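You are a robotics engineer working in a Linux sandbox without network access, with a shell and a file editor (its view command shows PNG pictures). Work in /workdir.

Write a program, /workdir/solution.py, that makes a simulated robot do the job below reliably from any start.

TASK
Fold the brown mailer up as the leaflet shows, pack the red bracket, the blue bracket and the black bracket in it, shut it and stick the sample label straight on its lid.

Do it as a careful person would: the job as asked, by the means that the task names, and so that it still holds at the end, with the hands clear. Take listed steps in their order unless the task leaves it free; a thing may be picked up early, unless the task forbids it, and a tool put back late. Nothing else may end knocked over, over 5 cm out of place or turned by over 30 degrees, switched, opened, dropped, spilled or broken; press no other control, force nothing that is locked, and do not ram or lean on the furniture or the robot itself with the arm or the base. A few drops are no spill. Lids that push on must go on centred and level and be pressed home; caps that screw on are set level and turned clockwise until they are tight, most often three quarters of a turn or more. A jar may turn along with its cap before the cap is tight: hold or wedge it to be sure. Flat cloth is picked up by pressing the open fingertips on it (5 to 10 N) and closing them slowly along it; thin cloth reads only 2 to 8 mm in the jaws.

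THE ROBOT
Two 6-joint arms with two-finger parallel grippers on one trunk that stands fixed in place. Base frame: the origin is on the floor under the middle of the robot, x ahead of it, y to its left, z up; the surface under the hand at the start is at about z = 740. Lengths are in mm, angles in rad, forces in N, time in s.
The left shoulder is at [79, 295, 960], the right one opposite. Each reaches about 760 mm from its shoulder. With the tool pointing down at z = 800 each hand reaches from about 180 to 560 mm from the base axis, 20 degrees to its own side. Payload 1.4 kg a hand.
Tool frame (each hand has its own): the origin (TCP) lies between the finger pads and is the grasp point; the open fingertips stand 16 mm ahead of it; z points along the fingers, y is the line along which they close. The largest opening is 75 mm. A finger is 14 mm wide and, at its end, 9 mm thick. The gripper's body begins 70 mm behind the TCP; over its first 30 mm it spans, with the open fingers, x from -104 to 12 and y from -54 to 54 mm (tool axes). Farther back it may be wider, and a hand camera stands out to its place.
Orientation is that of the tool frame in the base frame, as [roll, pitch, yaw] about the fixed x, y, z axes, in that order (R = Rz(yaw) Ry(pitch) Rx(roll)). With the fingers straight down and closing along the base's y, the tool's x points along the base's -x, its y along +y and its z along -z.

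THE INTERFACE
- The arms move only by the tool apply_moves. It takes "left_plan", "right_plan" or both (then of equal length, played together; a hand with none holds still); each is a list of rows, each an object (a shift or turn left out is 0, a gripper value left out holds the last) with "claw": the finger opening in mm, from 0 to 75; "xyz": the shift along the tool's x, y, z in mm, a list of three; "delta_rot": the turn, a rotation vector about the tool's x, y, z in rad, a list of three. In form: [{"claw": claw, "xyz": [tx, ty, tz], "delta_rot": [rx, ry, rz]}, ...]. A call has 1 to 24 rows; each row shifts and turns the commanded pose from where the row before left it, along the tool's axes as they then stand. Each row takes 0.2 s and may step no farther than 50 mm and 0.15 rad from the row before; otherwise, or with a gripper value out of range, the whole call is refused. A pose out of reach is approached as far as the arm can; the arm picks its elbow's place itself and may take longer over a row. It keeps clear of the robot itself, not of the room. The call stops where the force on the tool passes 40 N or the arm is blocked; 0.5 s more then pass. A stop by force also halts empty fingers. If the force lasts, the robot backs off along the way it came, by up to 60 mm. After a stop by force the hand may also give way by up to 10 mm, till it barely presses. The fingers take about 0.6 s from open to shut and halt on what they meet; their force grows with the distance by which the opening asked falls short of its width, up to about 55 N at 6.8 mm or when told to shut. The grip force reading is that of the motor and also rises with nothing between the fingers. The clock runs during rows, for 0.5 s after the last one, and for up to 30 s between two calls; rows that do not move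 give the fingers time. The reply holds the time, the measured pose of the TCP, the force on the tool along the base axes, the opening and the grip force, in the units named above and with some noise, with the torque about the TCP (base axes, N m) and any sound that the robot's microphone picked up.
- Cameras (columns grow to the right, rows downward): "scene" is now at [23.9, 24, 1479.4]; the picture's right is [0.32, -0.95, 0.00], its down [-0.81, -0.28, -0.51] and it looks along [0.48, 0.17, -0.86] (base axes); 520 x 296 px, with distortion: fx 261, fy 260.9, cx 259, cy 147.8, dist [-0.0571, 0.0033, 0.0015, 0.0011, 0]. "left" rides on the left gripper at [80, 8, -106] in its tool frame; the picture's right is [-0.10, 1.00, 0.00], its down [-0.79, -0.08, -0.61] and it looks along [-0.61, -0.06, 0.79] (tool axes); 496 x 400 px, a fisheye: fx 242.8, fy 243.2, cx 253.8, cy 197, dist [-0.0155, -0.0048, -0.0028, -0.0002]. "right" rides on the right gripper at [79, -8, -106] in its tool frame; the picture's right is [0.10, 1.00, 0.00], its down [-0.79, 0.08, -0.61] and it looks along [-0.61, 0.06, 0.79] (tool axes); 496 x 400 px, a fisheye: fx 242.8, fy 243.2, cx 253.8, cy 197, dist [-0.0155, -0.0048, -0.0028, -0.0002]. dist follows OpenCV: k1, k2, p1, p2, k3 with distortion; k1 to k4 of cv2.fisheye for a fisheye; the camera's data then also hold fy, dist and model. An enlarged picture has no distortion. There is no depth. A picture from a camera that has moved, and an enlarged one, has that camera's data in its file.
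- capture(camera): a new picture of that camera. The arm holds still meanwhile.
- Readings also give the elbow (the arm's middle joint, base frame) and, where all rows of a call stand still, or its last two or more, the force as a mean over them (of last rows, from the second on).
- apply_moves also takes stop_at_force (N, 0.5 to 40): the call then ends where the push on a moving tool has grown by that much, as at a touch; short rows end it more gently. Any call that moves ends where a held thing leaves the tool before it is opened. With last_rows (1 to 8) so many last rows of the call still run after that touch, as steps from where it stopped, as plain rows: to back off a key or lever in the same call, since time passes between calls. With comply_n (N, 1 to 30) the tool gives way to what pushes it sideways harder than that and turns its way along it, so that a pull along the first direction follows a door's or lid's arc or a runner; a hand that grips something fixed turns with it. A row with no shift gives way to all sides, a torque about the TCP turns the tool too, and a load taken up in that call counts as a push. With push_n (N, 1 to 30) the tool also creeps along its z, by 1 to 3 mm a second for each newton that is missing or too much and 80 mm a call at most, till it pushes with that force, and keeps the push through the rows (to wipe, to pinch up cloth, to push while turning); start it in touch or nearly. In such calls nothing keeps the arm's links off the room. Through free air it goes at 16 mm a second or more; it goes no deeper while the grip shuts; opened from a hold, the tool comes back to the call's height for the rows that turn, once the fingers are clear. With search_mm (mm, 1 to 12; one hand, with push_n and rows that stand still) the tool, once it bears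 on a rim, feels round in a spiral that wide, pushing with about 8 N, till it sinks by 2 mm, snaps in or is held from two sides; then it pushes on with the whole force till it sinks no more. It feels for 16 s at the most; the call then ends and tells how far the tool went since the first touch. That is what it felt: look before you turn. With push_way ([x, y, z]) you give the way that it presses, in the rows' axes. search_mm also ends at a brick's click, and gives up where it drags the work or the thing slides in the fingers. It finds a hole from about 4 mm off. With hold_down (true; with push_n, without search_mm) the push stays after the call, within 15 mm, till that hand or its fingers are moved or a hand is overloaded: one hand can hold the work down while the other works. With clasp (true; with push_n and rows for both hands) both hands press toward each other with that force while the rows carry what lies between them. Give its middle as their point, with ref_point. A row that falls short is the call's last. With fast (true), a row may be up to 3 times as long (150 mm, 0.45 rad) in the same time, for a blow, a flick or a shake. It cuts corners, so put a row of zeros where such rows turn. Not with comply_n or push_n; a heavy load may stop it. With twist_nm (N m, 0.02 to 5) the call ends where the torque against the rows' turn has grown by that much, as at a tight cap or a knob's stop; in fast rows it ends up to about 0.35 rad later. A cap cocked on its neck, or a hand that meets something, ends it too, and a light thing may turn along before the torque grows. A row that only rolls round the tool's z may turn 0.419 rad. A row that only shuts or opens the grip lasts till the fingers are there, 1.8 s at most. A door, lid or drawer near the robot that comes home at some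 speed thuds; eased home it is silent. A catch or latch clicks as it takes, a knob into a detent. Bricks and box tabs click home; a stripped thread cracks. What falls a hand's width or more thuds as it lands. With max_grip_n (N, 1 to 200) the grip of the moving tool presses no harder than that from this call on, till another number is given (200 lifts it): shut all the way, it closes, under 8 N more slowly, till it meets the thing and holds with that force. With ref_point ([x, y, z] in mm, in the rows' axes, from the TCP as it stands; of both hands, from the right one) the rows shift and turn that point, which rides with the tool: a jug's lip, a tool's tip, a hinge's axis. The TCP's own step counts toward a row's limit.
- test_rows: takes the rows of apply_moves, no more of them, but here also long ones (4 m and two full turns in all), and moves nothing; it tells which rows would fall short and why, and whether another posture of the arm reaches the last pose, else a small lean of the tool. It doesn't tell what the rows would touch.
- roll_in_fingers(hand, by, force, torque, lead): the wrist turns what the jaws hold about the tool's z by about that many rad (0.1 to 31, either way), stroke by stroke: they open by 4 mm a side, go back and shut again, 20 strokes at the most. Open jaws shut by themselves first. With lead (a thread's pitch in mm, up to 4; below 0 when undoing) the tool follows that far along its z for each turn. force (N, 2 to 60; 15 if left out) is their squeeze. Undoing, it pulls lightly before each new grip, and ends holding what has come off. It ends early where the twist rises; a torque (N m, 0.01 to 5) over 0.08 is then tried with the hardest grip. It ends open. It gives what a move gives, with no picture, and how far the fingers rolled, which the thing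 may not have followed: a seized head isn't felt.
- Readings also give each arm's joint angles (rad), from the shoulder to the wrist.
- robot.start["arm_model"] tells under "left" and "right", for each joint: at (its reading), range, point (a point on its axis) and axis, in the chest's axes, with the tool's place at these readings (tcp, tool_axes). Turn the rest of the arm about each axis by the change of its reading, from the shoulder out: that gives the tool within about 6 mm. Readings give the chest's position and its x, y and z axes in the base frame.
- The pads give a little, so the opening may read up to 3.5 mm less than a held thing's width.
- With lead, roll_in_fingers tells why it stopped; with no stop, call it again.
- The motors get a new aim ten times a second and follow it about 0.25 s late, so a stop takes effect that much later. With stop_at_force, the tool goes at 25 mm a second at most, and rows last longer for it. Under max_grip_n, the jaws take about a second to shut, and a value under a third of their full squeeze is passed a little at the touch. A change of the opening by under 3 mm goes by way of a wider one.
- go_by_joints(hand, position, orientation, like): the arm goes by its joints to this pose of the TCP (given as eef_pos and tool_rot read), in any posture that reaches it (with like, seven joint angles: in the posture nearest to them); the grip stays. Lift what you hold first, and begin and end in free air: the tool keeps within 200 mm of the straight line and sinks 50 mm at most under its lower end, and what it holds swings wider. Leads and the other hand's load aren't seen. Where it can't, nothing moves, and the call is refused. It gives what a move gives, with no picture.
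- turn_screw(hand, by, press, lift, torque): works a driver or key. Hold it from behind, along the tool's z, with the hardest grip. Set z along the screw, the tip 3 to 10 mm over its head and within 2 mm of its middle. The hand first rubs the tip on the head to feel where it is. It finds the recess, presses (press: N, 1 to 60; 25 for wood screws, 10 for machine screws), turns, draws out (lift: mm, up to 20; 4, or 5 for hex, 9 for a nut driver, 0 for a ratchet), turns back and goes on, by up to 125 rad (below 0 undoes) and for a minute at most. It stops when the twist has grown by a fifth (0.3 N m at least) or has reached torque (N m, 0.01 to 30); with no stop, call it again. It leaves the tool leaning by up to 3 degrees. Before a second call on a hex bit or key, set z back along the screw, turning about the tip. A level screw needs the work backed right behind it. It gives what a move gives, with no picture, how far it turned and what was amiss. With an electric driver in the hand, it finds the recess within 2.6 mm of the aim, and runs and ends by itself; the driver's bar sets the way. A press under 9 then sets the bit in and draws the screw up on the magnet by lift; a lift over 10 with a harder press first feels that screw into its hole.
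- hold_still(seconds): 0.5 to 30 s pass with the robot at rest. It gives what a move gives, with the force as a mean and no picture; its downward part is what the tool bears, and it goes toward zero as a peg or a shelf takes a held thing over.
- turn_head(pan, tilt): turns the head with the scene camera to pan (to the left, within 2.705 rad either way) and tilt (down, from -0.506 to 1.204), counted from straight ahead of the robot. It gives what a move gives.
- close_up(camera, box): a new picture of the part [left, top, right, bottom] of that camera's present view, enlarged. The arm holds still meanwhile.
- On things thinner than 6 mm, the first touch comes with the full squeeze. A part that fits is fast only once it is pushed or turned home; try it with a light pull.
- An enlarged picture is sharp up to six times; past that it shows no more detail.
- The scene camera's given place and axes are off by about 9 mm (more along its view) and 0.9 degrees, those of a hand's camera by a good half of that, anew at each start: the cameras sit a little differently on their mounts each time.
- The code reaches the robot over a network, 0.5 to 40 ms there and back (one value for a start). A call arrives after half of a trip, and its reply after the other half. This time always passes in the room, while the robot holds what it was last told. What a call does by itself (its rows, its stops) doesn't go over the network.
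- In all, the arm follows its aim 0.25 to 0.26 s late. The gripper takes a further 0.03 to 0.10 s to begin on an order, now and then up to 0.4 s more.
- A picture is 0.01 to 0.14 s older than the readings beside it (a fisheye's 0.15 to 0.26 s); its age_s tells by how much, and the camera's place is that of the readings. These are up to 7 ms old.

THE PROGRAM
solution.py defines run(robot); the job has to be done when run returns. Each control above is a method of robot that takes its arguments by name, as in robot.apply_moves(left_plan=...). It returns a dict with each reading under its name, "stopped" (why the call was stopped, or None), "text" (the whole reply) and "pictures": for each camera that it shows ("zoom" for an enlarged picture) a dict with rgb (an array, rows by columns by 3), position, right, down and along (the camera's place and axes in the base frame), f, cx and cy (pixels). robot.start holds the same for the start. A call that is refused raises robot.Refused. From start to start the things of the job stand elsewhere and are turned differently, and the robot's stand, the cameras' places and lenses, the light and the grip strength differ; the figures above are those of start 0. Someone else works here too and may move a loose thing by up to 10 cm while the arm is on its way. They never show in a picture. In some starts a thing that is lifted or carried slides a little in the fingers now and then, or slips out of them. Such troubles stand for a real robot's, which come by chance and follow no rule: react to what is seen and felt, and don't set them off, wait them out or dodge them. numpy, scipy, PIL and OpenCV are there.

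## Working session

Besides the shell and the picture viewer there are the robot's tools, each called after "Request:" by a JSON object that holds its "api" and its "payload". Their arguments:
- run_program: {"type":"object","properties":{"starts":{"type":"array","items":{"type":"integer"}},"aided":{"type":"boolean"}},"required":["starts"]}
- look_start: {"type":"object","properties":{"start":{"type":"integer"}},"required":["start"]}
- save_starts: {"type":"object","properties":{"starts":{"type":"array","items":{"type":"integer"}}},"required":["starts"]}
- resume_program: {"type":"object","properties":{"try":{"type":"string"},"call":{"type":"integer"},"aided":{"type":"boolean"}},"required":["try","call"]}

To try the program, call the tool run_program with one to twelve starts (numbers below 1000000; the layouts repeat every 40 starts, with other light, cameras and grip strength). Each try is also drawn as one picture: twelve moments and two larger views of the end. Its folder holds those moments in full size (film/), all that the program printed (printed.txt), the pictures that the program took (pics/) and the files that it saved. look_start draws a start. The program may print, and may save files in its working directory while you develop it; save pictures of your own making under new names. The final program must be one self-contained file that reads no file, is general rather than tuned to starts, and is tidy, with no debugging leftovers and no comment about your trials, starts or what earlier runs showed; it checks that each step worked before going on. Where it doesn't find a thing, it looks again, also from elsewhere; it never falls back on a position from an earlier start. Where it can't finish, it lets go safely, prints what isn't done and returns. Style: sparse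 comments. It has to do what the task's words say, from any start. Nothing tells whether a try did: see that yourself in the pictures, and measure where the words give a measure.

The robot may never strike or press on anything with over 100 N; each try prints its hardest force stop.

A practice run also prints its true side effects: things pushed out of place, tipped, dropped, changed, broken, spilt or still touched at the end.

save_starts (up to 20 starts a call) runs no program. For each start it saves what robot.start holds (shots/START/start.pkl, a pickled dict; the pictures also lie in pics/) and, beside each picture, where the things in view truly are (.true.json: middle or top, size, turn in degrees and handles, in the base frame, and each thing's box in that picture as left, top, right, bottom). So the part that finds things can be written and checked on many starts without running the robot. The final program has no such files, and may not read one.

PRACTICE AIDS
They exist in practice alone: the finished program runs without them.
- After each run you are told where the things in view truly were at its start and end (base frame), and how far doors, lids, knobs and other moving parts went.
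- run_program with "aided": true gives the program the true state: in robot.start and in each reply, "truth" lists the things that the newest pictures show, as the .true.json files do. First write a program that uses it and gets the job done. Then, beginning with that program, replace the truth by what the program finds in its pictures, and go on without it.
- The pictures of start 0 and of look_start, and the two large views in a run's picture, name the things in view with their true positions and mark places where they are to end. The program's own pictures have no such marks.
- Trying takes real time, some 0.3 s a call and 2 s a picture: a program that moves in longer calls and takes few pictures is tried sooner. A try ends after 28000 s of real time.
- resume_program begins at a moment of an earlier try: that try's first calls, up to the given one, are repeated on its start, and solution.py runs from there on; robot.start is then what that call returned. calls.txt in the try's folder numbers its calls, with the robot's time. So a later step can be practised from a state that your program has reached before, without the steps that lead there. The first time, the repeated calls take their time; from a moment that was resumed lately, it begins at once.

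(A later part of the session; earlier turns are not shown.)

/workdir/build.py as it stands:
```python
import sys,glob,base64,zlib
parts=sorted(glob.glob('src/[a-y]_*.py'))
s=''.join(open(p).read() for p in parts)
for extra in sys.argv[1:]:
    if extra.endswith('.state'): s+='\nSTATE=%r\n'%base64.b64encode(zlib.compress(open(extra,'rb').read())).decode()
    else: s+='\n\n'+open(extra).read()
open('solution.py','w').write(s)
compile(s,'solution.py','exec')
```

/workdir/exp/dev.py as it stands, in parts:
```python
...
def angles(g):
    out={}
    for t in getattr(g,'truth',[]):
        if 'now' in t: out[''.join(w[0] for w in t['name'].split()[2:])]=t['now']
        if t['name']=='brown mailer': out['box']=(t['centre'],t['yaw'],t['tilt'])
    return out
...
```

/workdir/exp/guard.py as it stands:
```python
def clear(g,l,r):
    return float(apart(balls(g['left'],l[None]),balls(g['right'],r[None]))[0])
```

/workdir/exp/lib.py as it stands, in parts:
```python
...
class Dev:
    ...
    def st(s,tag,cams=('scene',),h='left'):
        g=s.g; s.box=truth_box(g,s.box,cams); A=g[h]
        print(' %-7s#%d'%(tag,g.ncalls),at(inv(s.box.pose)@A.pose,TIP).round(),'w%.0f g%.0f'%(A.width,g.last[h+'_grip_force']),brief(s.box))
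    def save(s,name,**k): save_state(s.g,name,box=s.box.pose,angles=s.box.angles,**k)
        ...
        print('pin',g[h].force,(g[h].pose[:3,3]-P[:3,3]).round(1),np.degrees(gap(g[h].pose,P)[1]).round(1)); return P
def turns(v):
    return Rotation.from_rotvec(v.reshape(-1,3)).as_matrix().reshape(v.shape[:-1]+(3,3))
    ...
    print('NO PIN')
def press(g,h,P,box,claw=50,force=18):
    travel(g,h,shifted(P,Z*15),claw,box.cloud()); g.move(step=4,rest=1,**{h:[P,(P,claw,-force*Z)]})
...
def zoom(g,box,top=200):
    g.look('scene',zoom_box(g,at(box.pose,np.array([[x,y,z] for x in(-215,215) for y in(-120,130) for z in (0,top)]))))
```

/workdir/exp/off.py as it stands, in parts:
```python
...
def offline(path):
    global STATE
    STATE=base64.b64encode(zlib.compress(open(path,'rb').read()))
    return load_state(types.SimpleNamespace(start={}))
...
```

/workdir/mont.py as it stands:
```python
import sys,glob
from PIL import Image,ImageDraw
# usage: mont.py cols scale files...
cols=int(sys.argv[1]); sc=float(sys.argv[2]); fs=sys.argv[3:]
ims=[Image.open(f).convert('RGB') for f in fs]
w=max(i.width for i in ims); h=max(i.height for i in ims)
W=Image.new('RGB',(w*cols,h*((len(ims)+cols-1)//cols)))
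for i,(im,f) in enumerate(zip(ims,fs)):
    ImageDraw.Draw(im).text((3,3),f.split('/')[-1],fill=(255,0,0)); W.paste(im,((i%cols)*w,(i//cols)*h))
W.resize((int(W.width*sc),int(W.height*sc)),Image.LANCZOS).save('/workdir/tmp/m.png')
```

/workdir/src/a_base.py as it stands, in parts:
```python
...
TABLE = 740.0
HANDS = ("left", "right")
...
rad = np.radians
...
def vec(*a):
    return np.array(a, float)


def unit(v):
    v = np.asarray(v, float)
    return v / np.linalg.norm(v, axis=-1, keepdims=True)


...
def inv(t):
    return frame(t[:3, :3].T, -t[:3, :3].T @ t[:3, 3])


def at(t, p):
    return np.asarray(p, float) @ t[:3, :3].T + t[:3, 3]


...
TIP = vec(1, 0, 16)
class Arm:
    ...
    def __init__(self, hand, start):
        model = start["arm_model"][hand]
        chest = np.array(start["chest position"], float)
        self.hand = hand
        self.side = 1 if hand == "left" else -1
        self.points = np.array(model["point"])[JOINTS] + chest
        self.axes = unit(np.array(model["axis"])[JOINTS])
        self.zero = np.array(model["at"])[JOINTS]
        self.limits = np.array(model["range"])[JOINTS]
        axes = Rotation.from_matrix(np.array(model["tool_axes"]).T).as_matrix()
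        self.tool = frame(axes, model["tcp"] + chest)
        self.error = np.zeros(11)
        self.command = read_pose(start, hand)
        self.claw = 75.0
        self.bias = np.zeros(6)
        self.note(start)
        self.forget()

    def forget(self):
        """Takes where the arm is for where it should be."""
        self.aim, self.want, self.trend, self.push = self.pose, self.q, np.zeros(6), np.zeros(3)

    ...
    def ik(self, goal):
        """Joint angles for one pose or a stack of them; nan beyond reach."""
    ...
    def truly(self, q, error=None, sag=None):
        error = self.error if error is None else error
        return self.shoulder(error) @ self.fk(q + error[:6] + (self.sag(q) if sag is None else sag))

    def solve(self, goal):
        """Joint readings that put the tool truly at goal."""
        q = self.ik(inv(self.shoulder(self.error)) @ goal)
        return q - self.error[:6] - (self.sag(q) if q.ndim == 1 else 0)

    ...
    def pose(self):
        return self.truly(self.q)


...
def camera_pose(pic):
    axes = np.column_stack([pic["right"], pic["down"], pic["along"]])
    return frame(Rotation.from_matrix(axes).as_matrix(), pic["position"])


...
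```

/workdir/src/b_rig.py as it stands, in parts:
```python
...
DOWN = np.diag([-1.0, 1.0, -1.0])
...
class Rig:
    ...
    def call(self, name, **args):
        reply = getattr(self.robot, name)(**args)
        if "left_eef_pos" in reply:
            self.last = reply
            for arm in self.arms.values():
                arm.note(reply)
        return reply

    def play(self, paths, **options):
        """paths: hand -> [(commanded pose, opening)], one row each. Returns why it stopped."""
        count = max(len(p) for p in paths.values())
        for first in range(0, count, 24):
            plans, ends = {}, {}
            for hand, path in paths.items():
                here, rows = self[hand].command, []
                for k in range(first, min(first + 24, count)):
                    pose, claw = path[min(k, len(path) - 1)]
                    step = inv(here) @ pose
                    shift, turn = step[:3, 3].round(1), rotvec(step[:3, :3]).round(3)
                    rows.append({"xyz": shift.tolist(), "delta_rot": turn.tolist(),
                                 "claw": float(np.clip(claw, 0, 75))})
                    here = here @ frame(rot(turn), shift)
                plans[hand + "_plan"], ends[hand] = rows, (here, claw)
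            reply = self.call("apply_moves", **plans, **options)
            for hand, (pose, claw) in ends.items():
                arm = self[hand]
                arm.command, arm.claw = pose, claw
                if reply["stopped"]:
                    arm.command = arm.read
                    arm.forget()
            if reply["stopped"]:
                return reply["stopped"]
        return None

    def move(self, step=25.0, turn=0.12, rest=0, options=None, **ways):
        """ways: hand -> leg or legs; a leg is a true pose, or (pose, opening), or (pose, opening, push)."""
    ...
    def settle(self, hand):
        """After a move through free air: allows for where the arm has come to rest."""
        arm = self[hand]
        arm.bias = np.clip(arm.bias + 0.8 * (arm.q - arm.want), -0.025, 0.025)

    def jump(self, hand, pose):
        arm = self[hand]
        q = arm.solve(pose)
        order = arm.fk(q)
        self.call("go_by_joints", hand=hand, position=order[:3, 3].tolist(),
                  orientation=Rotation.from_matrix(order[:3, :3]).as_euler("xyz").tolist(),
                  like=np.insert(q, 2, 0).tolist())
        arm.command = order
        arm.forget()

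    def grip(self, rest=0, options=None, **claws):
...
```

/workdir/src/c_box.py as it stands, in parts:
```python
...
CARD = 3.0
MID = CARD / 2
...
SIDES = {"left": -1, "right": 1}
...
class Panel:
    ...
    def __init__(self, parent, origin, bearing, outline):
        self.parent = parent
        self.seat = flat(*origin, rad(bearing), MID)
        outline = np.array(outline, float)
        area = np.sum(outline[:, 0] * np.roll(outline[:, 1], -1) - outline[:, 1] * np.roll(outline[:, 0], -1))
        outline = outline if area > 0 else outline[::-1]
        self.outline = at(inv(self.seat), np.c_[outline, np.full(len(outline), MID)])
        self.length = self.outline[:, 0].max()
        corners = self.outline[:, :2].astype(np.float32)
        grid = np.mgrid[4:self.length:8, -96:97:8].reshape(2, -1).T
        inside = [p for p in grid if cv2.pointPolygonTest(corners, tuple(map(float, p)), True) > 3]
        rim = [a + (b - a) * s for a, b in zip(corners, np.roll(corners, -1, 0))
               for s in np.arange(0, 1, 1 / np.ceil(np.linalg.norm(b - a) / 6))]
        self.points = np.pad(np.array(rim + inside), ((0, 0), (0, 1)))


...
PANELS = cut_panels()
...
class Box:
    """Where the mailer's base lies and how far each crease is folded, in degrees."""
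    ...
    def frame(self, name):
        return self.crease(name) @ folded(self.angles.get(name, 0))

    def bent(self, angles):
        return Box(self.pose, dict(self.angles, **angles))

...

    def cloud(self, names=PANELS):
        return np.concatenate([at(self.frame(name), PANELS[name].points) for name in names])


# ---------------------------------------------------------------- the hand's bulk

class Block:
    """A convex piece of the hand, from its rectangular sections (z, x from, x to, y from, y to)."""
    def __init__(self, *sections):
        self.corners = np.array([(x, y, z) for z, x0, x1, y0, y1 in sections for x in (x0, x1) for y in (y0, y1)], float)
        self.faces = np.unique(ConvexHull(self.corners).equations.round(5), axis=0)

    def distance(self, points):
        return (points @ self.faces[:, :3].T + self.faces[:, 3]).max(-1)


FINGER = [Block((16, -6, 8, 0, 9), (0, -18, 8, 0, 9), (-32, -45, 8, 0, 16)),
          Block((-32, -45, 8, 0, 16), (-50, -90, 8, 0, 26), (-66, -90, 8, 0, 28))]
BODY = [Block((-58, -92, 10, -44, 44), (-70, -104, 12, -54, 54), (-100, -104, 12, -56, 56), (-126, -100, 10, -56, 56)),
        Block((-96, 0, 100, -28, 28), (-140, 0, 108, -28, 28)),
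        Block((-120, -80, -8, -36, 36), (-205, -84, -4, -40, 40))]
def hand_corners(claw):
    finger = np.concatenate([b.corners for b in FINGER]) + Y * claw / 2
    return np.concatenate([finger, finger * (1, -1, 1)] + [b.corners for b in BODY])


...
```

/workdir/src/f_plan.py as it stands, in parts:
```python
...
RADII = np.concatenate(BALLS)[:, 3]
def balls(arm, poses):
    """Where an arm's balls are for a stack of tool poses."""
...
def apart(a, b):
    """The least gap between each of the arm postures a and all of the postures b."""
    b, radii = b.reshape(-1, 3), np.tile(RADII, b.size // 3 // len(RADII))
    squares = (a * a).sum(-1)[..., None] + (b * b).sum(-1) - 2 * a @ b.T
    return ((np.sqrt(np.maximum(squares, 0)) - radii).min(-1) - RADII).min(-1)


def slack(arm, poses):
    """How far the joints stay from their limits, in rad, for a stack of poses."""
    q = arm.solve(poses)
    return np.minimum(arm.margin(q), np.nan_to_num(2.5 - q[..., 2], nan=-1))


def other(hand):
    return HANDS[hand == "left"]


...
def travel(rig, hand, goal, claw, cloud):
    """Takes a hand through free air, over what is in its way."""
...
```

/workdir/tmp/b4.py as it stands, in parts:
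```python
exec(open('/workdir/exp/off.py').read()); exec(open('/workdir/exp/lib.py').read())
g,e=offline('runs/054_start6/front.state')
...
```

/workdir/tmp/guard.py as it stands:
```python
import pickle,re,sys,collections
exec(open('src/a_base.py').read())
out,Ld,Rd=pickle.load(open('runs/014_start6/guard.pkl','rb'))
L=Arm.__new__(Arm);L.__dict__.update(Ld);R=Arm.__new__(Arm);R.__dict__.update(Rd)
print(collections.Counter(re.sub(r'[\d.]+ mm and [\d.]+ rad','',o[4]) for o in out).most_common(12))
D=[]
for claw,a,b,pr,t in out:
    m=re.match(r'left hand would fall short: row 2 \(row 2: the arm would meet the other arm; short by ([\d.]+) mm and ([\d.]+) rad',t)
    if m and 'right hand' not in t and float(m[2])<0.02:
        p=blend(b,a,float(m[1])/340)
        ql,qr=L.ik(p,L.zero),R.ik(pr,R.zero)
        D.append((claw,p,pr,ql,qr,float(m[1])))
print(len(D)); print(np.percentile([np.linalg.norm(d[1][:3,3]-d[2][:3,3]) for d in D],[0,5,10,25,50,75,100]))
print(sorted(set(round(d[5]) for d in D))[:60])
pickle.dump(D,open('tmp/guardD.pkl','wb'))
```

```bash
cd /workdir; cat > src/g_weave.py <<'E'


# ---------------------------------------------------------------- choosing how to hold the hand

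def turns(v):
    return Rotation.from_rotvec(v.reshape(-1, 3)).as_matrix().reshape(v.shape[:-1] + (3, 3))


def attitudes(cameras, towards, tilts):
    c, a, t = rad([(c, a, t) for c in cameras for t in tilts for a in (towards if t else [0])]).T
    return turns(np.c_[np.sin(a), -np.cos(a), 0 * a] * t[:, None]) @ turns((c - np.pi)[:, None] * Z) @ DOWN


ATTITUDES = attitudes(range(0, 360, 18), range(0, 360, 20), (0, 12, 23, 33, 43))


def stack(r, p):
    t = np.zeros(np.broadcast_shapes(r.shape[:-2], np.shape(p)[:-1]) + (4, 4))
    t[..., :3, :3], t[..., :3, 3], t[..., 3, 3] = r, p, 1
    return t


def backed(poses, distance):
    return poses @ frame(p=(0, 0, -distance))


def standing(r, claw, point, push=None):
    """Poses with the fingertips' lowest corner at the point's height, and around it or, along push, up to it."""
    tips = vec(*[(x, s * (claw / 2 + y), 16) for x in (-6, 8) for y in (0, 9) for s in (-1, 1)]) @ r.swapaxes(-1, -2)
    middle = tips.mean(-2)
    p = point - middle * (1, 1, 0) - Z * tips[..., 2].min(-1)[..., None]
    if push is not None:
        p = p - push * ((tips - middle[..., None, :]) @ push).max(-1)[..., None]
    return stack(r, p)


def rooms(poses, claw, cloud):
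    """How far the fingers, and the rest of the hand, stay from a cloud at each of the poses."""
    points = ((cloud - poses[:, None, :3, 3]) @ poses[:, :3, :3]).astype(np.float32)
    body = np.min([b.distance(points).min(-1) for b in BODY], 0)
    points[..., 1] = np.abs(points[..., 1]) - claw / 2
    return np.min([b.distance(points).min(-1) for b in FINGER], 0), body


def leeway(rig, hand, poses, claw, cloud, touched=None, mate=None):
    """The least room, in mm, that each pose leaves to all that limits it. The fingers may meet `touched`."""
    arm = rig[hand]
    free = slack(arm, poses) * 150
    corners = hand_corners(claw)
    corners = corners[corners[:, 2] < -20]
    free = np.minimum(free, (poses[:, 2, :3] @ corners.T).min(1) + poses[:, 2, 3] - TABLE)
    k = np.flatnonzero(free > -5)
    if not len(k):
        return free
    b = balls(arm, poses[k])
    trunk = np.linalg.norm(np.maximum(b[..., ::2] - (156, 840), 0), axis=-1)
    found = [(np.minimum(trunk, b[..., 0] - 105) - RADII).min(1)]
    cloud = cloud[np.linalg.norm(cloud - poses[k, :3, 3].mean(0), axis=1) < 420]
    if len(cloud):
        found += rooms(poses[k], claw, cloud)
        found.append((np.linalg.norm(b[:, 11:, None] - cloud[::4], axis=-1).min(-1) - RADII[11:]).min(1))
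    if touched is not None:
        fingers, body = rooms(poses[k], claw, touched)
        found += [12 + 4 * np.minimum(fingers, 0) + 99 * (fingers > 0), body]
    if mate is not None:
        found.append(apart(b, mate) - 4)
    free[k] = np.minimum(free[k], np.min(found, 0))
    return free


def weave(arm, options, frees, extra=0, enough=16):
    """Picks one pose of each stack, for the most room and the least turning. Gives the poses and the least room."""
    total, trail, before = None, [], None
    for poses, free in zip(options, frees):
        cost = np.maximum(enough - free, 0) ** 2 / 16 + extra
        keep = np.argsort(cost)[:260]
        q = np.nan_to_num(arm.ik(poses[keep]), nan=9)
        if total is None:
            total, came = cost[keep], None
        else:
            ways = total[:, None] + 8 * ((before[:, None] - q) ** 2 * (4, 2, 2, 2, 2, 1)).sum(-1)
            total, came = ways.min(0) + cost[keep], ways.argmin(0)
        trail.append((keep, came))
        before = q
    k, picks = total.argmin(), []
    for keep, came in trail[::-1]:
        picks.insert(0, keep[k])
        k = None if came is None else came[k]
    return [poses[k] for poses, k in zip(options, picks)], min(free[k] for free, k in zip(frees, picks))


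def posture(arm):
    """An arm's balls where it is and where it is told to be."""
    return balls(arm, np.array([arm.pose, arm.truly(arm.ik(arm.command))]))
E
python3 - <<'E'
import re
s=open('/workdir/src/c_box.py').read()
s=s.replace("self.faces = np.unique(ConvexHull(self.corners).equations.round(5), axis=0)","self.faces = np.unique(ConvexHull(self.corners).equations.round(5), axis=0).astype(np.float32)")
s=s.replace('''    def cloud(self, names=PANELS):
        return np.concatenate([at(self.frame(name), PANELS[name].points) for name in names])
''','''    def cloud(self, names=PANELS):
        return np.concatenate([at(self.frame(name), PANELS[name].points) for name in names])

    def raised(self, but=()):
        points = self.cloud([name for name in PANELS if name not in but])
        return points[points[:, 2] > self.pose[2, 3] + 12]
''')
s=s.replace("grid = np.mgrid[4:self.length:8, -96:97:8]","grid = np.mgrid[8:self.length:14, -98:99:14]").replace("np.linalg.norm(b - a) / 6))]","np.linalg.norm(b - a) / 8))]")
open('/workdir/src/c_box.py','w').write(s)
s=open('/workdir/exp/lib.py').read()
a=s.index('def turns(v)'); b=s.index('def press(')
s=s[:a]+s[b:]
s+='''
def tell(box,poses):
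    for p in poses:
        p=inv(box.pose)@p; u=p[:3,2]
        print('   tip',at(p,TIP).round(),'tilt %.0f lean %.0f cam %.0f'%(np.degrees(np.arccos(-u[2])),np.degrees(np.arctan2(-u[1],-u[0])),np.degrees(np.arctan2(p[1,0],p[0,0]))))
def plan_pin(g,h,box,side,claw=60,states=None):
    s=SIDES[side]; spots=[(-s*x,y,CARD) for x in (40,55,68) for y in (-15,5)]
    P=np.concatenate([box.pose@standing(ATTITUDES,claw,vec(*p)) for p in spots])
    tip=at(inv(box.pose),(P@vec([1,claw/2+5,16,1],[1,-claw/2-5,16,1]).T).transpose(0,2,1)[...,:3])
    P=P[(np.abs(tip[...,0]).max(1)<84)&(np.abs(tip[:,0,2]-tip[:,1,2])<4)]
    cloud=np.concatenate([b.raised() for b in states or [box]])
    free=np.minimum(leeway(g,h,P,claw,cloud),leeway(g,h,backed(P,40),claw,cloud)); P,free=P[free>-5],free[free>-5]
    if not len(P): return None,-9
    away=(-s*at(inv(box.pose),balls(g[h],P))[...,0]-RADII).min(1)
    k=np.argmax(np.minimum(free,14)*3+np.minimum(away,45)*0.5); return P[k],free[k]
def plan_ear(g,h,box,name,mate,last=160):
    opts,frees,pushes=[],[],[]; cloud=box.raised([name]); a0=box.angles[name]
    for a in [a0,a0]+[a for a in (30,60,90,120,142) if a>a0+10]+[last]:
        b=box.bent({name:a}); F=b.frame(name); push=unit(F[:3,2]*(1,1,0)); lever=np.interp(a,(0,60),(43,36))
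        p=at(F,(lever,0,-MID)); p[2]=box.pose[2,3]+14
        P=standing(ATTITUDES,0,p-push*(8 if not opts else 0),push); own=b.cloud([name])
        free=leeway(g,h,P,0,cloud,own,mate)
        if not opts or a==last: free=np.minimum(free,leeway(g,h,backed(P,50),0,cloud,own,mate))
        opts.append(P); frees.append(free); pushes.append(push)
    poses,room=weave(g[h],opts,frees,(1+ATTITUDES[:,2,2])*4)
    return poses,pushes,room
'''
open('/workdir/exp/lib.py','w').write(s)
E
cat > tmp/ear.py <<'E'
exec(open('/workdir/exp/off.py').read()); exec(open('/workdir/exp/lib.py').read())
import time
g,e=offline('runs/058_start6/walls.state'); box=Box(e['box'],e['angles'])
for side in HANDS:
    t=time.time(); Pn,f=plan_pin(g,other(side),box,side); print(side,'pin',f,time.time()-t); tell(box,[Pn]); mate=balls(g[other(side)],Pn[None])
    for n in (' back ear',' front ear'):
        t=time.time(); poses,pu,r=plan_ear(g,side,box,side+n,mate); print(n,r,time.time()-t); tell(box,poses); box=box.bent({side+n:92})
E
python3 tmp/ear.py
```

```text
left pin 7.256608963012695 0.12364768981933594
   tip [ 68. -15.   9.] tilt 43 lean 20 cam 17
 back ear -2.203336715698242 2.8794620037078857
   tip [-133.   81.   20.] tilt 33 lean -145 cam -33
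   tip [-133.   73.   19.] tilt 33 lean -145 cam -49
   tip [-130.   52.   20.] tilt 33 lean -145 cam -33
   tip [-116.   35.   20.] tilt 33 lean -145 cam -33
   tip [-101.   26.   20.] tilt 33 lean -145 cam -33
   tip [-82.  25.  20.] tilt 33 lean -145 cam -16
   tip [-69.  31.  20.] tilt 33 lean -145 cam 2
   tip [-60.  38.  20.] tilt 33 lean -145 cam 2
 front ear 12.985593795776367 3.5701515674591064
   tip [-133.  -81.   16.] tilt 12 lean -145 cam 24
   tip [-133.  -73.   16.] tilt 12 lean -145 cam 24
   tip [-131.  -51.   16.] tilt 12 lean -145 cam 24
   tip [-118.  -35.   16.] tilt 12 lean -145 cam 6
   tip [-100.  -25.   16.] tilt 12 lean -145 cam -12
   tip [-82. -24.  16.] tilt 12 lean -165 cam -12
   tip [-70. -28.  16.] tilt 12 lean 175 cam -12
   tip [-61. -36.  16.] tilt 12 lean 155 cam -11
right pin -4.993095397949219 0.34726691246032715
   tip [-55.   5.   9.] tilt 43 lean -160 cam -163
 back ear 8.248212814331055 1.842726707458496
   tip [132.  83.  22.] tilt 43 lean -5 cam -113
   tip [133.  75.  22.] tilt 43 lean -5 cam -113
   tip [129.  49.  19.] tilt 33 lean -25 cam -119
   tip [119.  36.  20.] tilt 33 lean -45 cam -122
   tip [103.  26.  22.] tilt 43 lean -65 cam -127
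   tip [81. 26. 22.] tilt 43 lean -65 cam -127
   tip [68. 32. 22.] tilt 43 lean -65 cam -127
   tip [60. 40. 22.] tilt 43 lean -65 cam -127
 front ear 11.861137390136719 2.249192714691162
   tip [133. -82.  18.] tilt 23 lean -5 cam 45
   tip [133. -74.  18.] tilt 23 lean -5 cam 45
   tip [130. -51.  18.] tilt 23 lean -5 cam 45
   tip [118. -35.  18.] tilt 23 lean -5 cam 45
   tip [100. -25.  19.] tilt 33 lean 15 cam 26
   tip [ 81. -24.  18.] tilt 33 lean 15 cam 5
   tip [ 69. -29.  18.] tilt 33 lean 15 cam 5
   tip [ 60. -37.  18.] tilt 33 lean 15 cam 5
```

```bash
cd /workdir; python3 - <<'E'
s=open('/workdir/exp/lib.py').read()
s=s.replace("standing(ATTITUDES,claw,vec(*p)) for p in spots","standing(LEVEL,claw,vec(*p)) for p in spots")
s=s.replace("def plan_pin(","LEVEL=np.concatenate([attitudes((a,a+180),[a],(8,18,26,34,42)) for a in range(0,360,15)])\ndef plan_pin(")
s=s.replace("for x in (40,55,68) for y in (-15,5)]","for x in (30,45,58,70) for y in (-20,-5,10)]")
s=s.replace("(np.abs(tip[:,0,2]-tip[:,1,2])<4)","(np.abs(tip[...,1]).max(1)<46)")
open('/workdir/exp/lib.py','w').write(s)
E
python3 tmp/ear.py | grep -A1 -E "pin|ear"
```

```text
left pin 5.4412994384765625 0.45242929458618164
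   tip [58. 10.  8.] tilt 42 lean -15 cam -15
 back ear -2.203336715698242 2.9109771251678467
   tip [-133.   81.   20.] tilt 33 lean -145 cam -33
--
 front ear 12.985593795776367 4.122993469238281
   tip [-133.  -81.   16.] tilt 12 lean -145 cam 24
--
right pin -3.031893730163574 1.0340731143951416
   tip [-58. -20.   7.] tilt 34 lean -135 cam 45
 back ear 8.248212814331055 2.1088032722473145
   tip [132.  83.  22.] tilt 43 lean -5 cam -113
--
 front ear 11.861137390136719 2.4228804111480713
   tip [133. -82.  18.] tilt 23 lean -5 cam 45
```

```bash
cd /workdir; cat > tmp/pin.py <<'E'
exec(open('/workdir/exp/off.py').read()); exec(open('/workdir/exp/lib.py').read())
g,e=offline('runs/058_start6/walls.state'); box=Box(e['box'],e['angles'])
for side in HANDS:
  for claw in (0,15,30,45,60):
    Pn,f=plan_pin(g,other(side),box,side,claw); print(other(side),claw,'%.0f'%f,'slack %.2f'%slack(g[other(side)],Pn[None])[0],np.round(rooms(Pn[None],claw,box.raised())).T,end=''); tell(box,[Pn])
E
python3 tmp/pin.py
```

```text
right 0 17 slack 0.78 [[26. 17.]]   tip [ 70. -20.   8.] tilt 42 lean 15 cam 15
right 15 17 slack 0.78 [[19. 17.]]   tip [ 70. -20.   8.] tilt 42 lean 15 cam 15
right 30 14 slack 0.73 [[17. 14.]]   tip [70. -5.  8.] tilt 42 lean -0 cam -0
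right 45 11 slack 0.80 [[11. 11.]]   tip [58. -5.  8.] tilt 42 lean -0 cam -0
right 60 5 slack 0.79 [[ 5. 10.]]   tip [58. 10.  8.] tilt 42 lean -15 cam -15
left 0 16 slack 0.31 [[25. 16.]]   tip [-70. -20.   6.] tilt 26 lean 165 cam -15
left 15 16 slack 0.31 [[20. 16.]]   tip [-70. -20.   6.] tilt 26 lean 165 cam -15
left 30 18 slack 0.47 [[18. 18.]]   tip [-70.  -5.   6.] tilt 26 lean 180 cam 0
left 45 10 slack 0.20 [[11. 10.]]   tip [-58.  10.   8.] tilt 42 lean -165 cam -165
left 60 5 slack 0.20 [[ 5. 10.]]   tip [-58.  10.   8.] tilt 42 lean -165 cam -165
```

```bash
cd /workdir; sed -i 's/def plan_pin(g,h,box,side,claw=60/def plan_pin(g,h,box,side,claw=36/' exp/lib.py; cat > exp/e30.py <<'E'
def run(robot):
    d=Dev(robot); g=d.g; side='right'; o=other(side); A=g[side]
    Pn,f=plan_pin(g,o,d.box,side); press(g,o,Pn,d.box,36,16); d.st('pinned',h=o)
    for n in (' back ear',' front ear'):
        name=side+n; poses,pushes,r=plan_ear(g,side,d.box,name,posture(g[o])); print(name,r)
        travel(g,side,backed(poses[0],50),0,d.box.raised()); g.move(step=8,rest=1,**{side:poses[0]}); g.settle(side)
        for k,(p,u) in enumerate(zip(poses[1:],pushes[1:])):
            g.move(step=6,turn=0.07,rest=1,**{side:(p,0,u*min(1+0.4*k,3))})
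            if k%2==0: d.st('s%d'%k,(side,),side)
        g.call('hold_still',seconds=8); d.st('held',(side,'scene'),side)
        g.move(step=8,**{side:[(poses[-3],0,0*Z),backed(poses[-3],60)]}); d.st('free',(side,'scene'),side)
    zoom(g,d.box); d.save('ears')
E
python3 build.py exp/dev.py runs/058_start6/walls.state exp/guard.py exp/lib.py exp/e30.py
```

```text
(no output)
```

Request:
{"api": "resume_program", "payload": {"try": "058_start6", "call": 261, "aided": true}}

```text
start 6: the program ran to its end; ended at 387 s after 43 calls; force stops 0; side effects: sample box is still touched; sample box left side is still touched; picture: runs/061_start6/film.png
truly, at the start (base frame, mm): brown mailer middle [451.0, 53.0, 741.0], turned -86.0 degrees; red bracket middle [473.0, -246.0, 758.0], turned -1.0 degrees; brown mailer inside top [455.0, 53.0, 743.0], turned -86.0 degrees; blue bracket middle [364.0, -201.0, 758.0], turned 106.0 degrees; black bracket middle [401.0, -269.0, 758.0], turned -48.0 degrees; sample label middle [614.0, -165.0, 815.0], turned -74.0 degrees; brown mailer front wall middle [367.0, 46.0, 741.0], turned to 0.0 degrees (shut 90.0, open 0.0); brown mailer right front ear middle [376.0, -68.0, 741.0], turned to -0.0 degrees (shut 90.0, open 0.0); brown mailer right inner wall middle [466.0, -134.0, 741.0], turned to 0.0 degrees (shut 90.0, open 0.0); brown mailer left front ear middle [359.0, 161.0, 741.0], turned to -0.0 degrees (shut 90.0, open 0.0); pallet bracket middle [420.0, -373.0, 762.0], turned -93.0 degrees; brown mailer right wall top middle [463.0, -102.0, 741.0], turned to 0.0 degrees (shut 90.0, open 0.0); brown mailer right outer wall middle [461.0, -70.0, 741.0], turned to -0.0 degrees (shut 90.0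, open 0.0); pallet bracket middle [420.0, -427.0, 762.0], turned -90.0 degrees; brown mailer left outer wall middle [442.0, 175.0, 741.0], turned to -0.0 degrees (shut 90.0, open 0.0); pallet bracket middle [520.0, -373.0, 762.0], turned -88.0 degrees
truly, at the end (base frame, mm): brown mailer middle [428.0, 174.0, 741.0], turned -116.0 degrees; red bracket middle [473.0, -246.0, 758.0], turned -1.0 degrees; brown mailer inside top [431.0, 172.0, 743.0], turned -116.0 degrees; blue bracket middle [364.0, -201.0, 758.0], turned 106.0 degrees; black bracket middle [401.0, -269.0, 758.0], turned -48.0 degrees; sample label middle [614.0, -165.0, 815.0], turned -74.0 degrees; brown mailer left outer wall middle [481.0, 285.0, 741.0], turned to 0.0 degrees (shut 90.0, open 0.0); brown mailer right front ear middle [345.0, 97.0, 772.0], turned to 52.9 degrees (shut 90.0, open 0.0); brown mailer left front ear middle [422.0, 304.0, 769.0], turned to -1.5 degrees (shut 90.0, open 0.0); brown mailer right back ear middle [424.0, 76.0, 775.0], turned to 89.0 degrees (shut 90.0, open 0.0); brown mailer left back ear middle [535.0, 250.0, 768.0], turned to -0.6 degrees (shut 90.0, open 0.0); brown mailer left wall top middle [495.0, 314.0, 742.0], turned to 0.9 degrees (shut 90.0, open 0.0); brown mailer front wall middle [373.0, 200.0, 770.0], turned to 82.0 degrees (shut 90.0, open 0.0); brown mailer right outer wall middle [374.0, 64.0, 742.0], turned to 0.0 degrees (shut 90.0, open 0.0); brown mailer right lid wing middle [460.0, 44.0, 852.0], turned to -0.4 degrees (shut 90.0, open 0.0); brown mailer right wall top middle [360.0, 35.0, 742.0], turned to 0.1 degrees (shut 90.0, open 0.0)
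truly, parts that move: brown mailer front wall turns from 90 (shut) to 0 (open) degrees: 0 at the start, 0 to 92.8 on the way, 82 at the end; brown mailer right front ear turns from 90 (shut) to 0 (open) degrees: -0 at the start, -0.9 to 91.2 on the way, 52.9 at the end; brown mailer right inner wall turns from 90 (shut) to 0 (open) degrees: 0 at the start, -0.1 to 0 on the way, -0.1 at the end; brown mailer left front ear turns from 90 (shut) to 0 (open) degrees: -0 at the start, -1.5 to -0 on the way, -1.5 at the end; brown mailer right wall top turns from 90 (shut) to 0 (open) degrees: 0 at the start, 0 to 0.1 on the way, 0.1 at the end; brown mailer right outer wall turns from 90 (shut) to 0 (open) degrees: -0 at the start, -0 to 0.8 on the way, 0 at the end; brown mailer left outer wall turns from 90 (shut) to 0 (open) degrees: -0 at the start, -0 to 0.3 on the way, 0 at the end; brown mailer left lid wing turns from 90 (shut) to 0 (open) degrees: 1.3 at the start, 1.2 to 1.3 on the way, 1.2 at the end
 pinned #264 [-66. -12.   4.] w36 g0 (430 172 -115 t0) front=81 back=76 rbe=-2
right back ear 10.443954467773438
 s0     #268 [129.  67.  28.] w0 g41 (430 172 -115 t0) front=81 back=76 rbe=8
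 s2     #271 [114.  33.  37.] w0 g42 (430 172 -115 t0) front=81 back=76 rbe=59
 s4     #274 [73. 30. 50.] w0 g41 (430 172 -115 t0) front=81 back=77 rbe=126
 s6     #277 [51. 51. 52.] w0 g42 (430 172 -115 t0) front=81 back=67 rbe=150
 held   #280 [51. 51. 52.] w0 g42 (430 172 -115 t0) front=81 back=67 rbe=150
 free   #283 [98. -8. 91.] w0 g42 (430 172 -115 t0) front=81 back=76 rbe=89
right front ear 11.724220275878906
 s0     #288 [125. -75.  39.] w0 g42 (430 172 -115 t0) front=81 back=76 rbe=89
 s2     #291 [111. -39.  36.] w0 g42 (430 172 -115 t0) front=93 back=76 rfe=56 rbe=89
 s4     #294 [102. -56.  39.] w0 g41 (430 173 -115 t0) front=93 back=76 rfe=68 rbe=89
 s6     #297 [ 96. -59.  40.] w0 g42 (430 174 -115 t0) front=92 back=76 rfe=90 rbe=89
 held   #300 [ 96. -57.  41.] w0 g41 (429 175 -116 t0) front=92 back=76 rfe=91 rbe=89
 free   #303 [108. -14.  79.] w0 g41 (430 175 -116 t0) front=82 back=76 rfe=53 rbe=89
STATE ears call 304
```

```bash
cd /workdir; ls runs/061_start6/pics/*.png | tr '\n' ' '; python3 mont.py 4 0.8 $(ls runs/061_start6/pics/*right.png | tail -12)
```

```text
runs/061_start6/pics/306_zoom.png runs/061_start6/pics/309_scene.png runs/061_start6/pics/313_right.png runs/061_start6/pics/316_right.png runs/061_start6/pics/319_right.png runs/061_start6/pics/323_right.png runs/061_start6/pics/325_right.png runs/061_start6/pics/326_scene.png runs/061_start6/pics/328_right.png runs/061_start6/pics/329_scene.png runs/061_start6/pics/334_right.png runs/061_start6/pics/337_right.png runs/061_start6/pics/341_right.png runs/061_start6/pics/344_right.png runs/061_start6/pics/346_right.png runs/061_start6/pics/347_scene.png runs/061_start6/pics/349_right.png runs/061_start6/pics/350_scene.png runs/061_start6/pics/351_zoom.png 
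```

View /workdir/tmp/m.png

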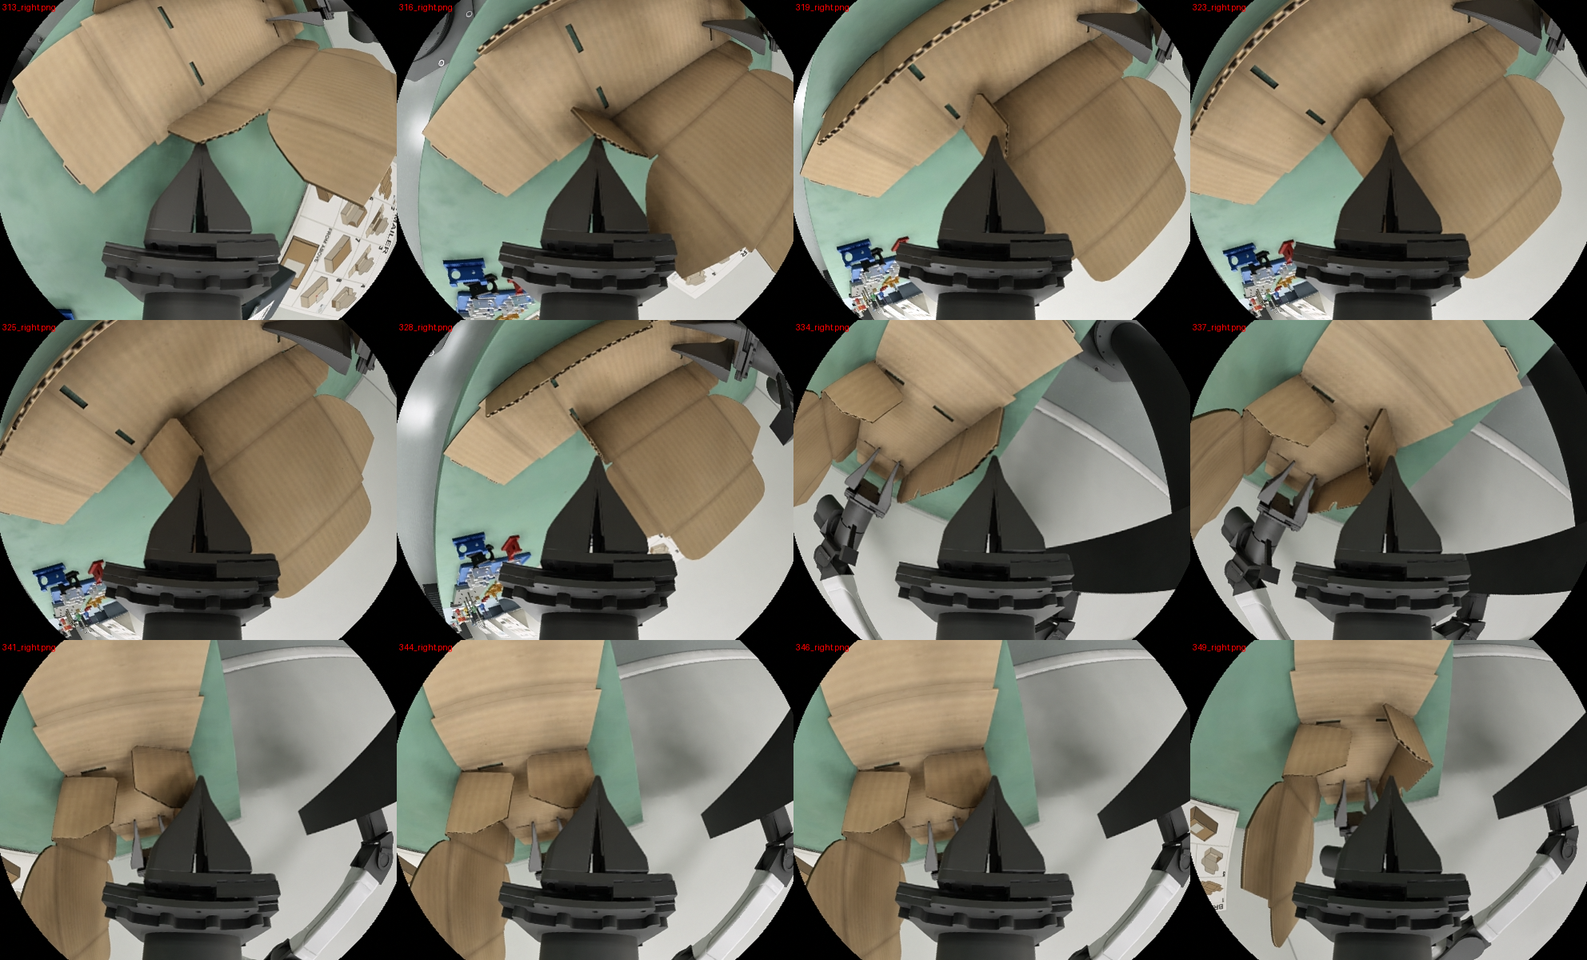

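```bash
cd /workdir; python3 - <<'E'
s=open('/workdir/src/b_rig.py').read()
s=s.replace('''            for hand, (pose, claw) in ends.items():
                arm = self[hand]
                arm.command, arm.claw = pose, claw
                if reply["stopped"]:
                    arm.command = arm.read
                    arm.forget()
            if reply["stopped"]:
                return reply["stopped"]
''','''            short = [hand for hand in ends if hand + " hand out of reach" in reply["text"]]
            for hand, (pose, claw) in ends.items():
                arm = self[hand]
                arm.command, arm.claw = pose, claw
                if reply["stopped"] or hand in short:
                    arm.command, arm.synced = arm.read, False
                    arm.forget()
            if reply["stopped"] or short:
                return reply["stopped"] or "out of reach"
''')
s=s.replace('''        arm.command = order
        arm.forget()
''','''        arm.command, arm.synced, arm.bias = order, True, np.zeros(6)
        arm.forget()
''')
open('/workdir/src/b_rig.py','w').write(s)
s=open('/workdir/src/a_base.py').read()
s=s.replace("        self.claw = 75.0\n","        self.synced = True\n        self.claw = 75.0\n")
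open('/workdir/src/a_base.py','w').write(s)
s=open('/workdir/exp/e30.py').read()
s=s.replace("    Pn,f=","    g.jump('right',A.aim)\n    Pn,f=")
open('/workdir/exp/e30.py','w').write(s)
E
python3 build.py exp/dev.py runs/058_start6/walls.state exp/guard.py exp/lib.py exp/e30.py
```

```text
(no output)
```

Request:
{"api": "resume_program", "payload": {"try": "058_start6", "call": 261, "aided": true}}

```text
start 6: the program ran to its end; ended at 388 s after 44 calls; force stops 0; side effects: sample box is still touched; sample box left side is still touched; picture: runs/062_start6/film.png
truly, at the start (base frame, mm): brown mailer middle [451.0, 53.0, 741.0], turned -86.0 degrees; red bracket middle [473.0, -246.0, 758.0], turned -1.0 degrees; brown mailer inside top [455.0, 53.0, 743.0], turned -86.0 degrees; blue bracket middle [364.0, -201.0, 758.0], turned 106.0 degrees; black bracket middle [401.0, -269.0, 758.0], turned -48.0 degrees; sample label middle [614.0, -165.0, 815.0], turned -74.0 degrees; brown mailer front wall middle [367.0, 46.0, 741.0], turned to 0.0 degrees (shut 90.0, open 0.0); brown mailer right front ear middle [376.0, -68.0, 741.0], turned to -0.0 degrees (shut 90.0, open 0.0); brown mailer right inner wall middle [466.0, -134.0, 741.0], turned to 0.0 degrees (shut 90.0, open 0.0); brown mailer left front ear middle [359.0, 161.0, 741.0], turned to -0.0 degrees (shut 90.0, open 0.0); pallet bracket middle [420.0, -373.0, 762.0], turned -93.0 degrees; brown mailer right wall top middle [463.0, -102.0, 741.0], turned to 0.0 degrees (shut 90.0, open 0.0); brown mailer right outer wall middle [461.0, -70.0, 741.0], turned to -0.0 degrees (shut 90.0, open 0.0); pallet bracket middle [420.0, -427.0, 762.0], turned -90.0 degrees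; brown mailer left outer wall middle [442.0, 175.0, 741.0], turned to -0.0 degrees (shut 90.0, open 0.0); pallet bracket middle [520.0, -373.0, 762.0], turned -88.0 degrees
truly, at the end (base frame, mm): brown mailer middle [432.0, 173.0, 741.0], turned -114.0 degrees; red bracket middle [473.0, -246.0, 758.0], turned -1.0 degrees; brown mailer inside top [435.0, 172.0, 743.0], turned -114.0 degrees; blue bracket middle [364.0, -201.0, 758.0], turned 106.0 degrees; black bracket middle [401.0, -269.0, 758.0], turned -48.0 degrees; sample label middle [614.0, -165.0, 815.0], turned -74.0 degrees; brown mailer left outer wall middle [481.0, 285.0, 741.0], turned to 0.0 degrees (shut 90.0, open 0.0); brown mailer right front ear middle [341.0, 90.0, 770.0], turned to 25.3 degrees (shut 90.0, open 0.0); brown mailer left front ear middle [422.0, 303.0, 769.0], turned to -0.9 degrees (shut 90.0, open 0.0); brown mailer right outer wall middle [383.0, 61.0, 742.0], turned to 0.0 degrees (shut 90.0, open 0.0); brown mailer right wall top middle [370.0, 31.0, 742.0], turned to 0.8 degrees (shut 90.0, open 0.0); brown mailer left wall top middle [494.0, 315.0, 742.0], turned to 0.9 degrees (shut 90.0, open 0.0); brown mailer left back ear middle [541.0, 251.0, 766.0], turned to -0.6 degrees (shut 90.0, open 0.0); brown mailer front wall middle [376.0, 197.0, 770.0], turned to 81.9 degrees (shut 90.0, open 0.0); brown mailer right back ear middle [440.0, 75.0, 777.0], turned to 97.9 degrees (shut 90.0, open 0.0); brown mailer right inner wall middle [357.0, 2.0, 742.0], turned to 0.4 degrees (shut 90.0, open 0.0)
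truly, parts that move: brown mailer front wall turns from 90 (shut) to 0 (open) degrees: 0 at the start, 0 to 93.6 on the way, 81.9 at the end; brown mailer right front ear turns from 90 (shut) to 0 (open) degrees: -0 at the start, -0.9 to 51.1 on the way, 25.3 at the end; brown mailer right inner wall turns from 90 (shut) to 0 (open) degrees: 0 at the start, -0.1 to 0.4 on the way, 0.4 at the end; brown mailer left front ear turns from 90 (shut) to 0 (open) degrees: -0 at the start, -0.9 to -0 on the way, -0.9 at the end; brown mailer right wall top turns from 90 (shut) to 0 (open) degrees: 0 at the start, 0 to 0.8 on the way, 0.8 at the end; brown mailer right outer wall turns from 90 (shut) to 0 (open) degrees: -0 at the start, -0.6 to 0.8 on the way, 0 at the end; brown mailer left outer wall turns from 90 (shut) to 0 (open) degrees: -0 at the start, -0 to 0.2 on the way, 0 at the end; brown mailer left lid wing turns from 90 (shut) to 0 (open) degrees: 1.3 at the start, 1.3 to 1.3 on the way, 1.3 at the end
 pinned #265 [-67. -10.   4.] w36 g0 (430 172 -115 t0) front=81 back=76 rbe=-2
right back ear 10.443954467773438
 s0     #269 [135.  69.  18.] w0 g42 (430 172 -115 t0) front=81 back=76
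 s2     #272 [115.  36.  20.] w0 g42 (430 172 -115 t0) front=81 back=76 rbe=58
 s4     #275 [78. 35. 26.] w0 g42 (430 172 -115 t0) front=81 back=79 rbe=130
 s6     #278 [60. 54. 26.] w0 g42 (430 172 -115 t0) front=81 back=64 rbe=164
 held   #281 [61. 55. 26.] w0 g42 (430 172 -115 t0) front=81 back=63 rbe=164
 free   #284 [97. -9. 65.] w0 g42 (430 172 -115 t0) front=81 back=63 rbe=98
right front ear 11.724220275878906
 s0     #289 [131. -70.  20.] w0 g42 (430 172 -115 t0) front=81 back=63 rfe=4 rbe=98
 s2     #292 [118. -35.  20.] w0 g41 (430 172 -115 t0) front=89 back=63 rfe=51 rbe=98
 s4     #295 [117. -57.  19.] w0 g41 (430 173 -115 t0) front=93 back=63 rfe=49 rbe=98
 s6     #298 [117. -64.  19.] w0 g42 (431 174 -115 t0) front=93 back=63 rfe=49 rbe=98
 held   #301 [116. -64.  20.] w0 g42 (431 175 -115 t0) front=93 back=63 rfe=49 rbe=98
 free   #304 [122. -25.  67.] w0 g42 (434 174 -114 t0) front=82 back=63 rfe=25 rbe=98
STATE ears call 305
```

```bash
cd /workdir; python3 mont.py 3 1.0 $(ls runs/062_start6/pics/*right.png | tail -6 | head -5) $(ls runs/062_start6/pics/*scene.png | tail -2 | head -1); ls runs/062_start6/film
```

```text
00_314s.png
01_323s.png
02_323s.png
03_341s.png
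04_351s.png
05_354s.png
06_354s.png
07_374s.png
08_385s.png
09_388s.png
10_388s.png
11_388s.png
```

View /workdir/tmp/m.png

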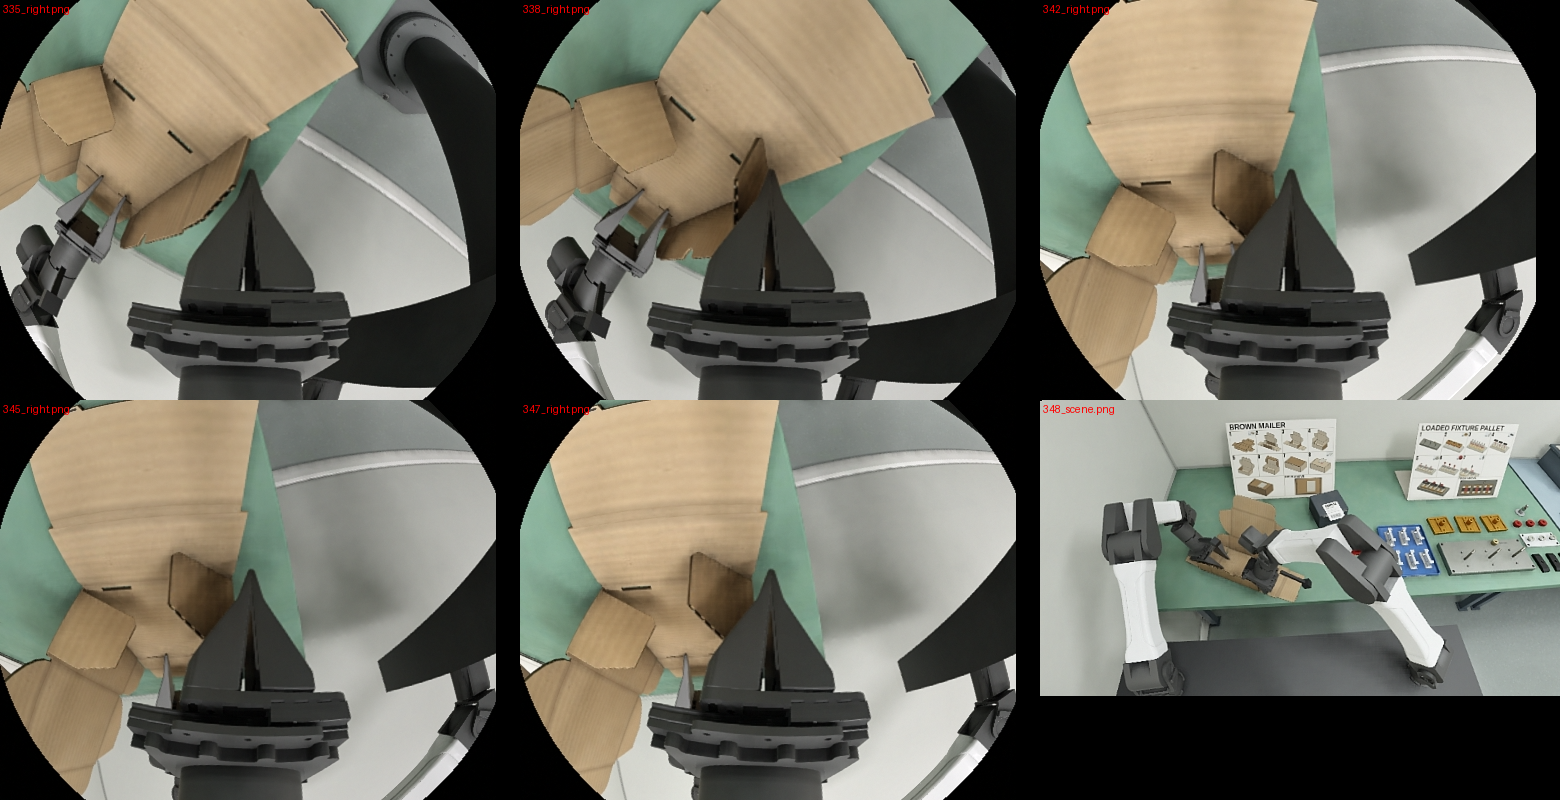

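```bash
cd /workdir; cat > tmp/ear.py <<'E'
exec(open('/workdir/exp/off.py').read()); exec(open('/workdir/exp/lib.py').read())
import json
g,e=offline('runs/062_start6/ears.state'); box=Box(e['box'],e['angles']).bent({'right front ear':0})
poses,pu,r=plan_ear(g,'right',box,'right front ear',posture(g['left'])); print(r); tell(box,poses)
for p in poses: print(g['right'].solve(p))
for n in (335,338,342,345):
    j=json.load(open('runs/062_start6/pics/%d_right.json'%n)); c=camera_pose(j); P=g['right'].truly(g['right'].ik(c@inv(g.eyes['right'].nominal))); tell(box,[P])
E
python3 tmp/ear.py; tail -22 runs/062_start6/calls.txt | cut -c1-200
```

```text
11.587570190429688
   tip [133. -81.  18.] tilt 23 lean -6 cam 44
   tip [133. -73.  18.] tilt 23 lean -6 cam 44
   tip [130. -50.  18.] tilt 23 lean -6 cam 44
   tip [118. -35.  18.] tilt 23 lean -6 cam 44
   tip [100. -24.  19.] tilt 33 lean 14 cam 25
   tip [ 81. -24.  18.] tilt 33 lean 14 cam 4
   tip [ 69. -29.  18.] tilt 33 lean 14 cam 4
   tip [ 60. -37.  18.] tilt 33 lean 14 cam 4
[ 1.1   0.66  1.82  0.23  1.63 -0.73]
[ 1.08  0.66  1.82  0.23  1.62 -0.75]
[ 1.03  0.68  1.78  0.25  1.6  -0.8 ]
[ 1.    0.73  1.7   0.29  1.59 -0.83]
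[ 0.87  0.74  1.7   0.16  1.33 -0.57]
[ 0.86  0.83  1.54  0.24  1.32 -0.27]
[ 0.88  0.86  1.48  0.27  1.33 -0.25]
[ 0.9   0.88  1.44  0.28  1.34 -0.23]
   tip [133. -76.  20.] tilt 23 lean -7 cam 44
   tip [120. -41.  20.] tilt 23 lean -5 cam 44
   tip [118. -63.  19.] tilt 29 lean 31 cam 2
   tip [116. -69.  20.] tilt 25 lean 33 cam 0
284 353.8 s capture
285 361.7 s apply_moves
286 363.4 s apply_moves
287 365.5 s apply_moves
288 366.6 s apply_moves
289 366.6 s capture
290 368.2 s apply_moves
291 369.7 s apply_moves
292 369.7 s capture
293 371.9 s apply_moves
294 373.6 s apply_moves
295 373.6 s capture
296 374.9 s apply_moves
297 376.0 s apply_moves
298 376.1 s capture
299 384.6 s hold_still
300 384.6 s capture
301 384.6 s capture
302 387.7 s apply_moves
303 387.7 s capture
304 387.8 s capture
305 387.8 s close_up
```

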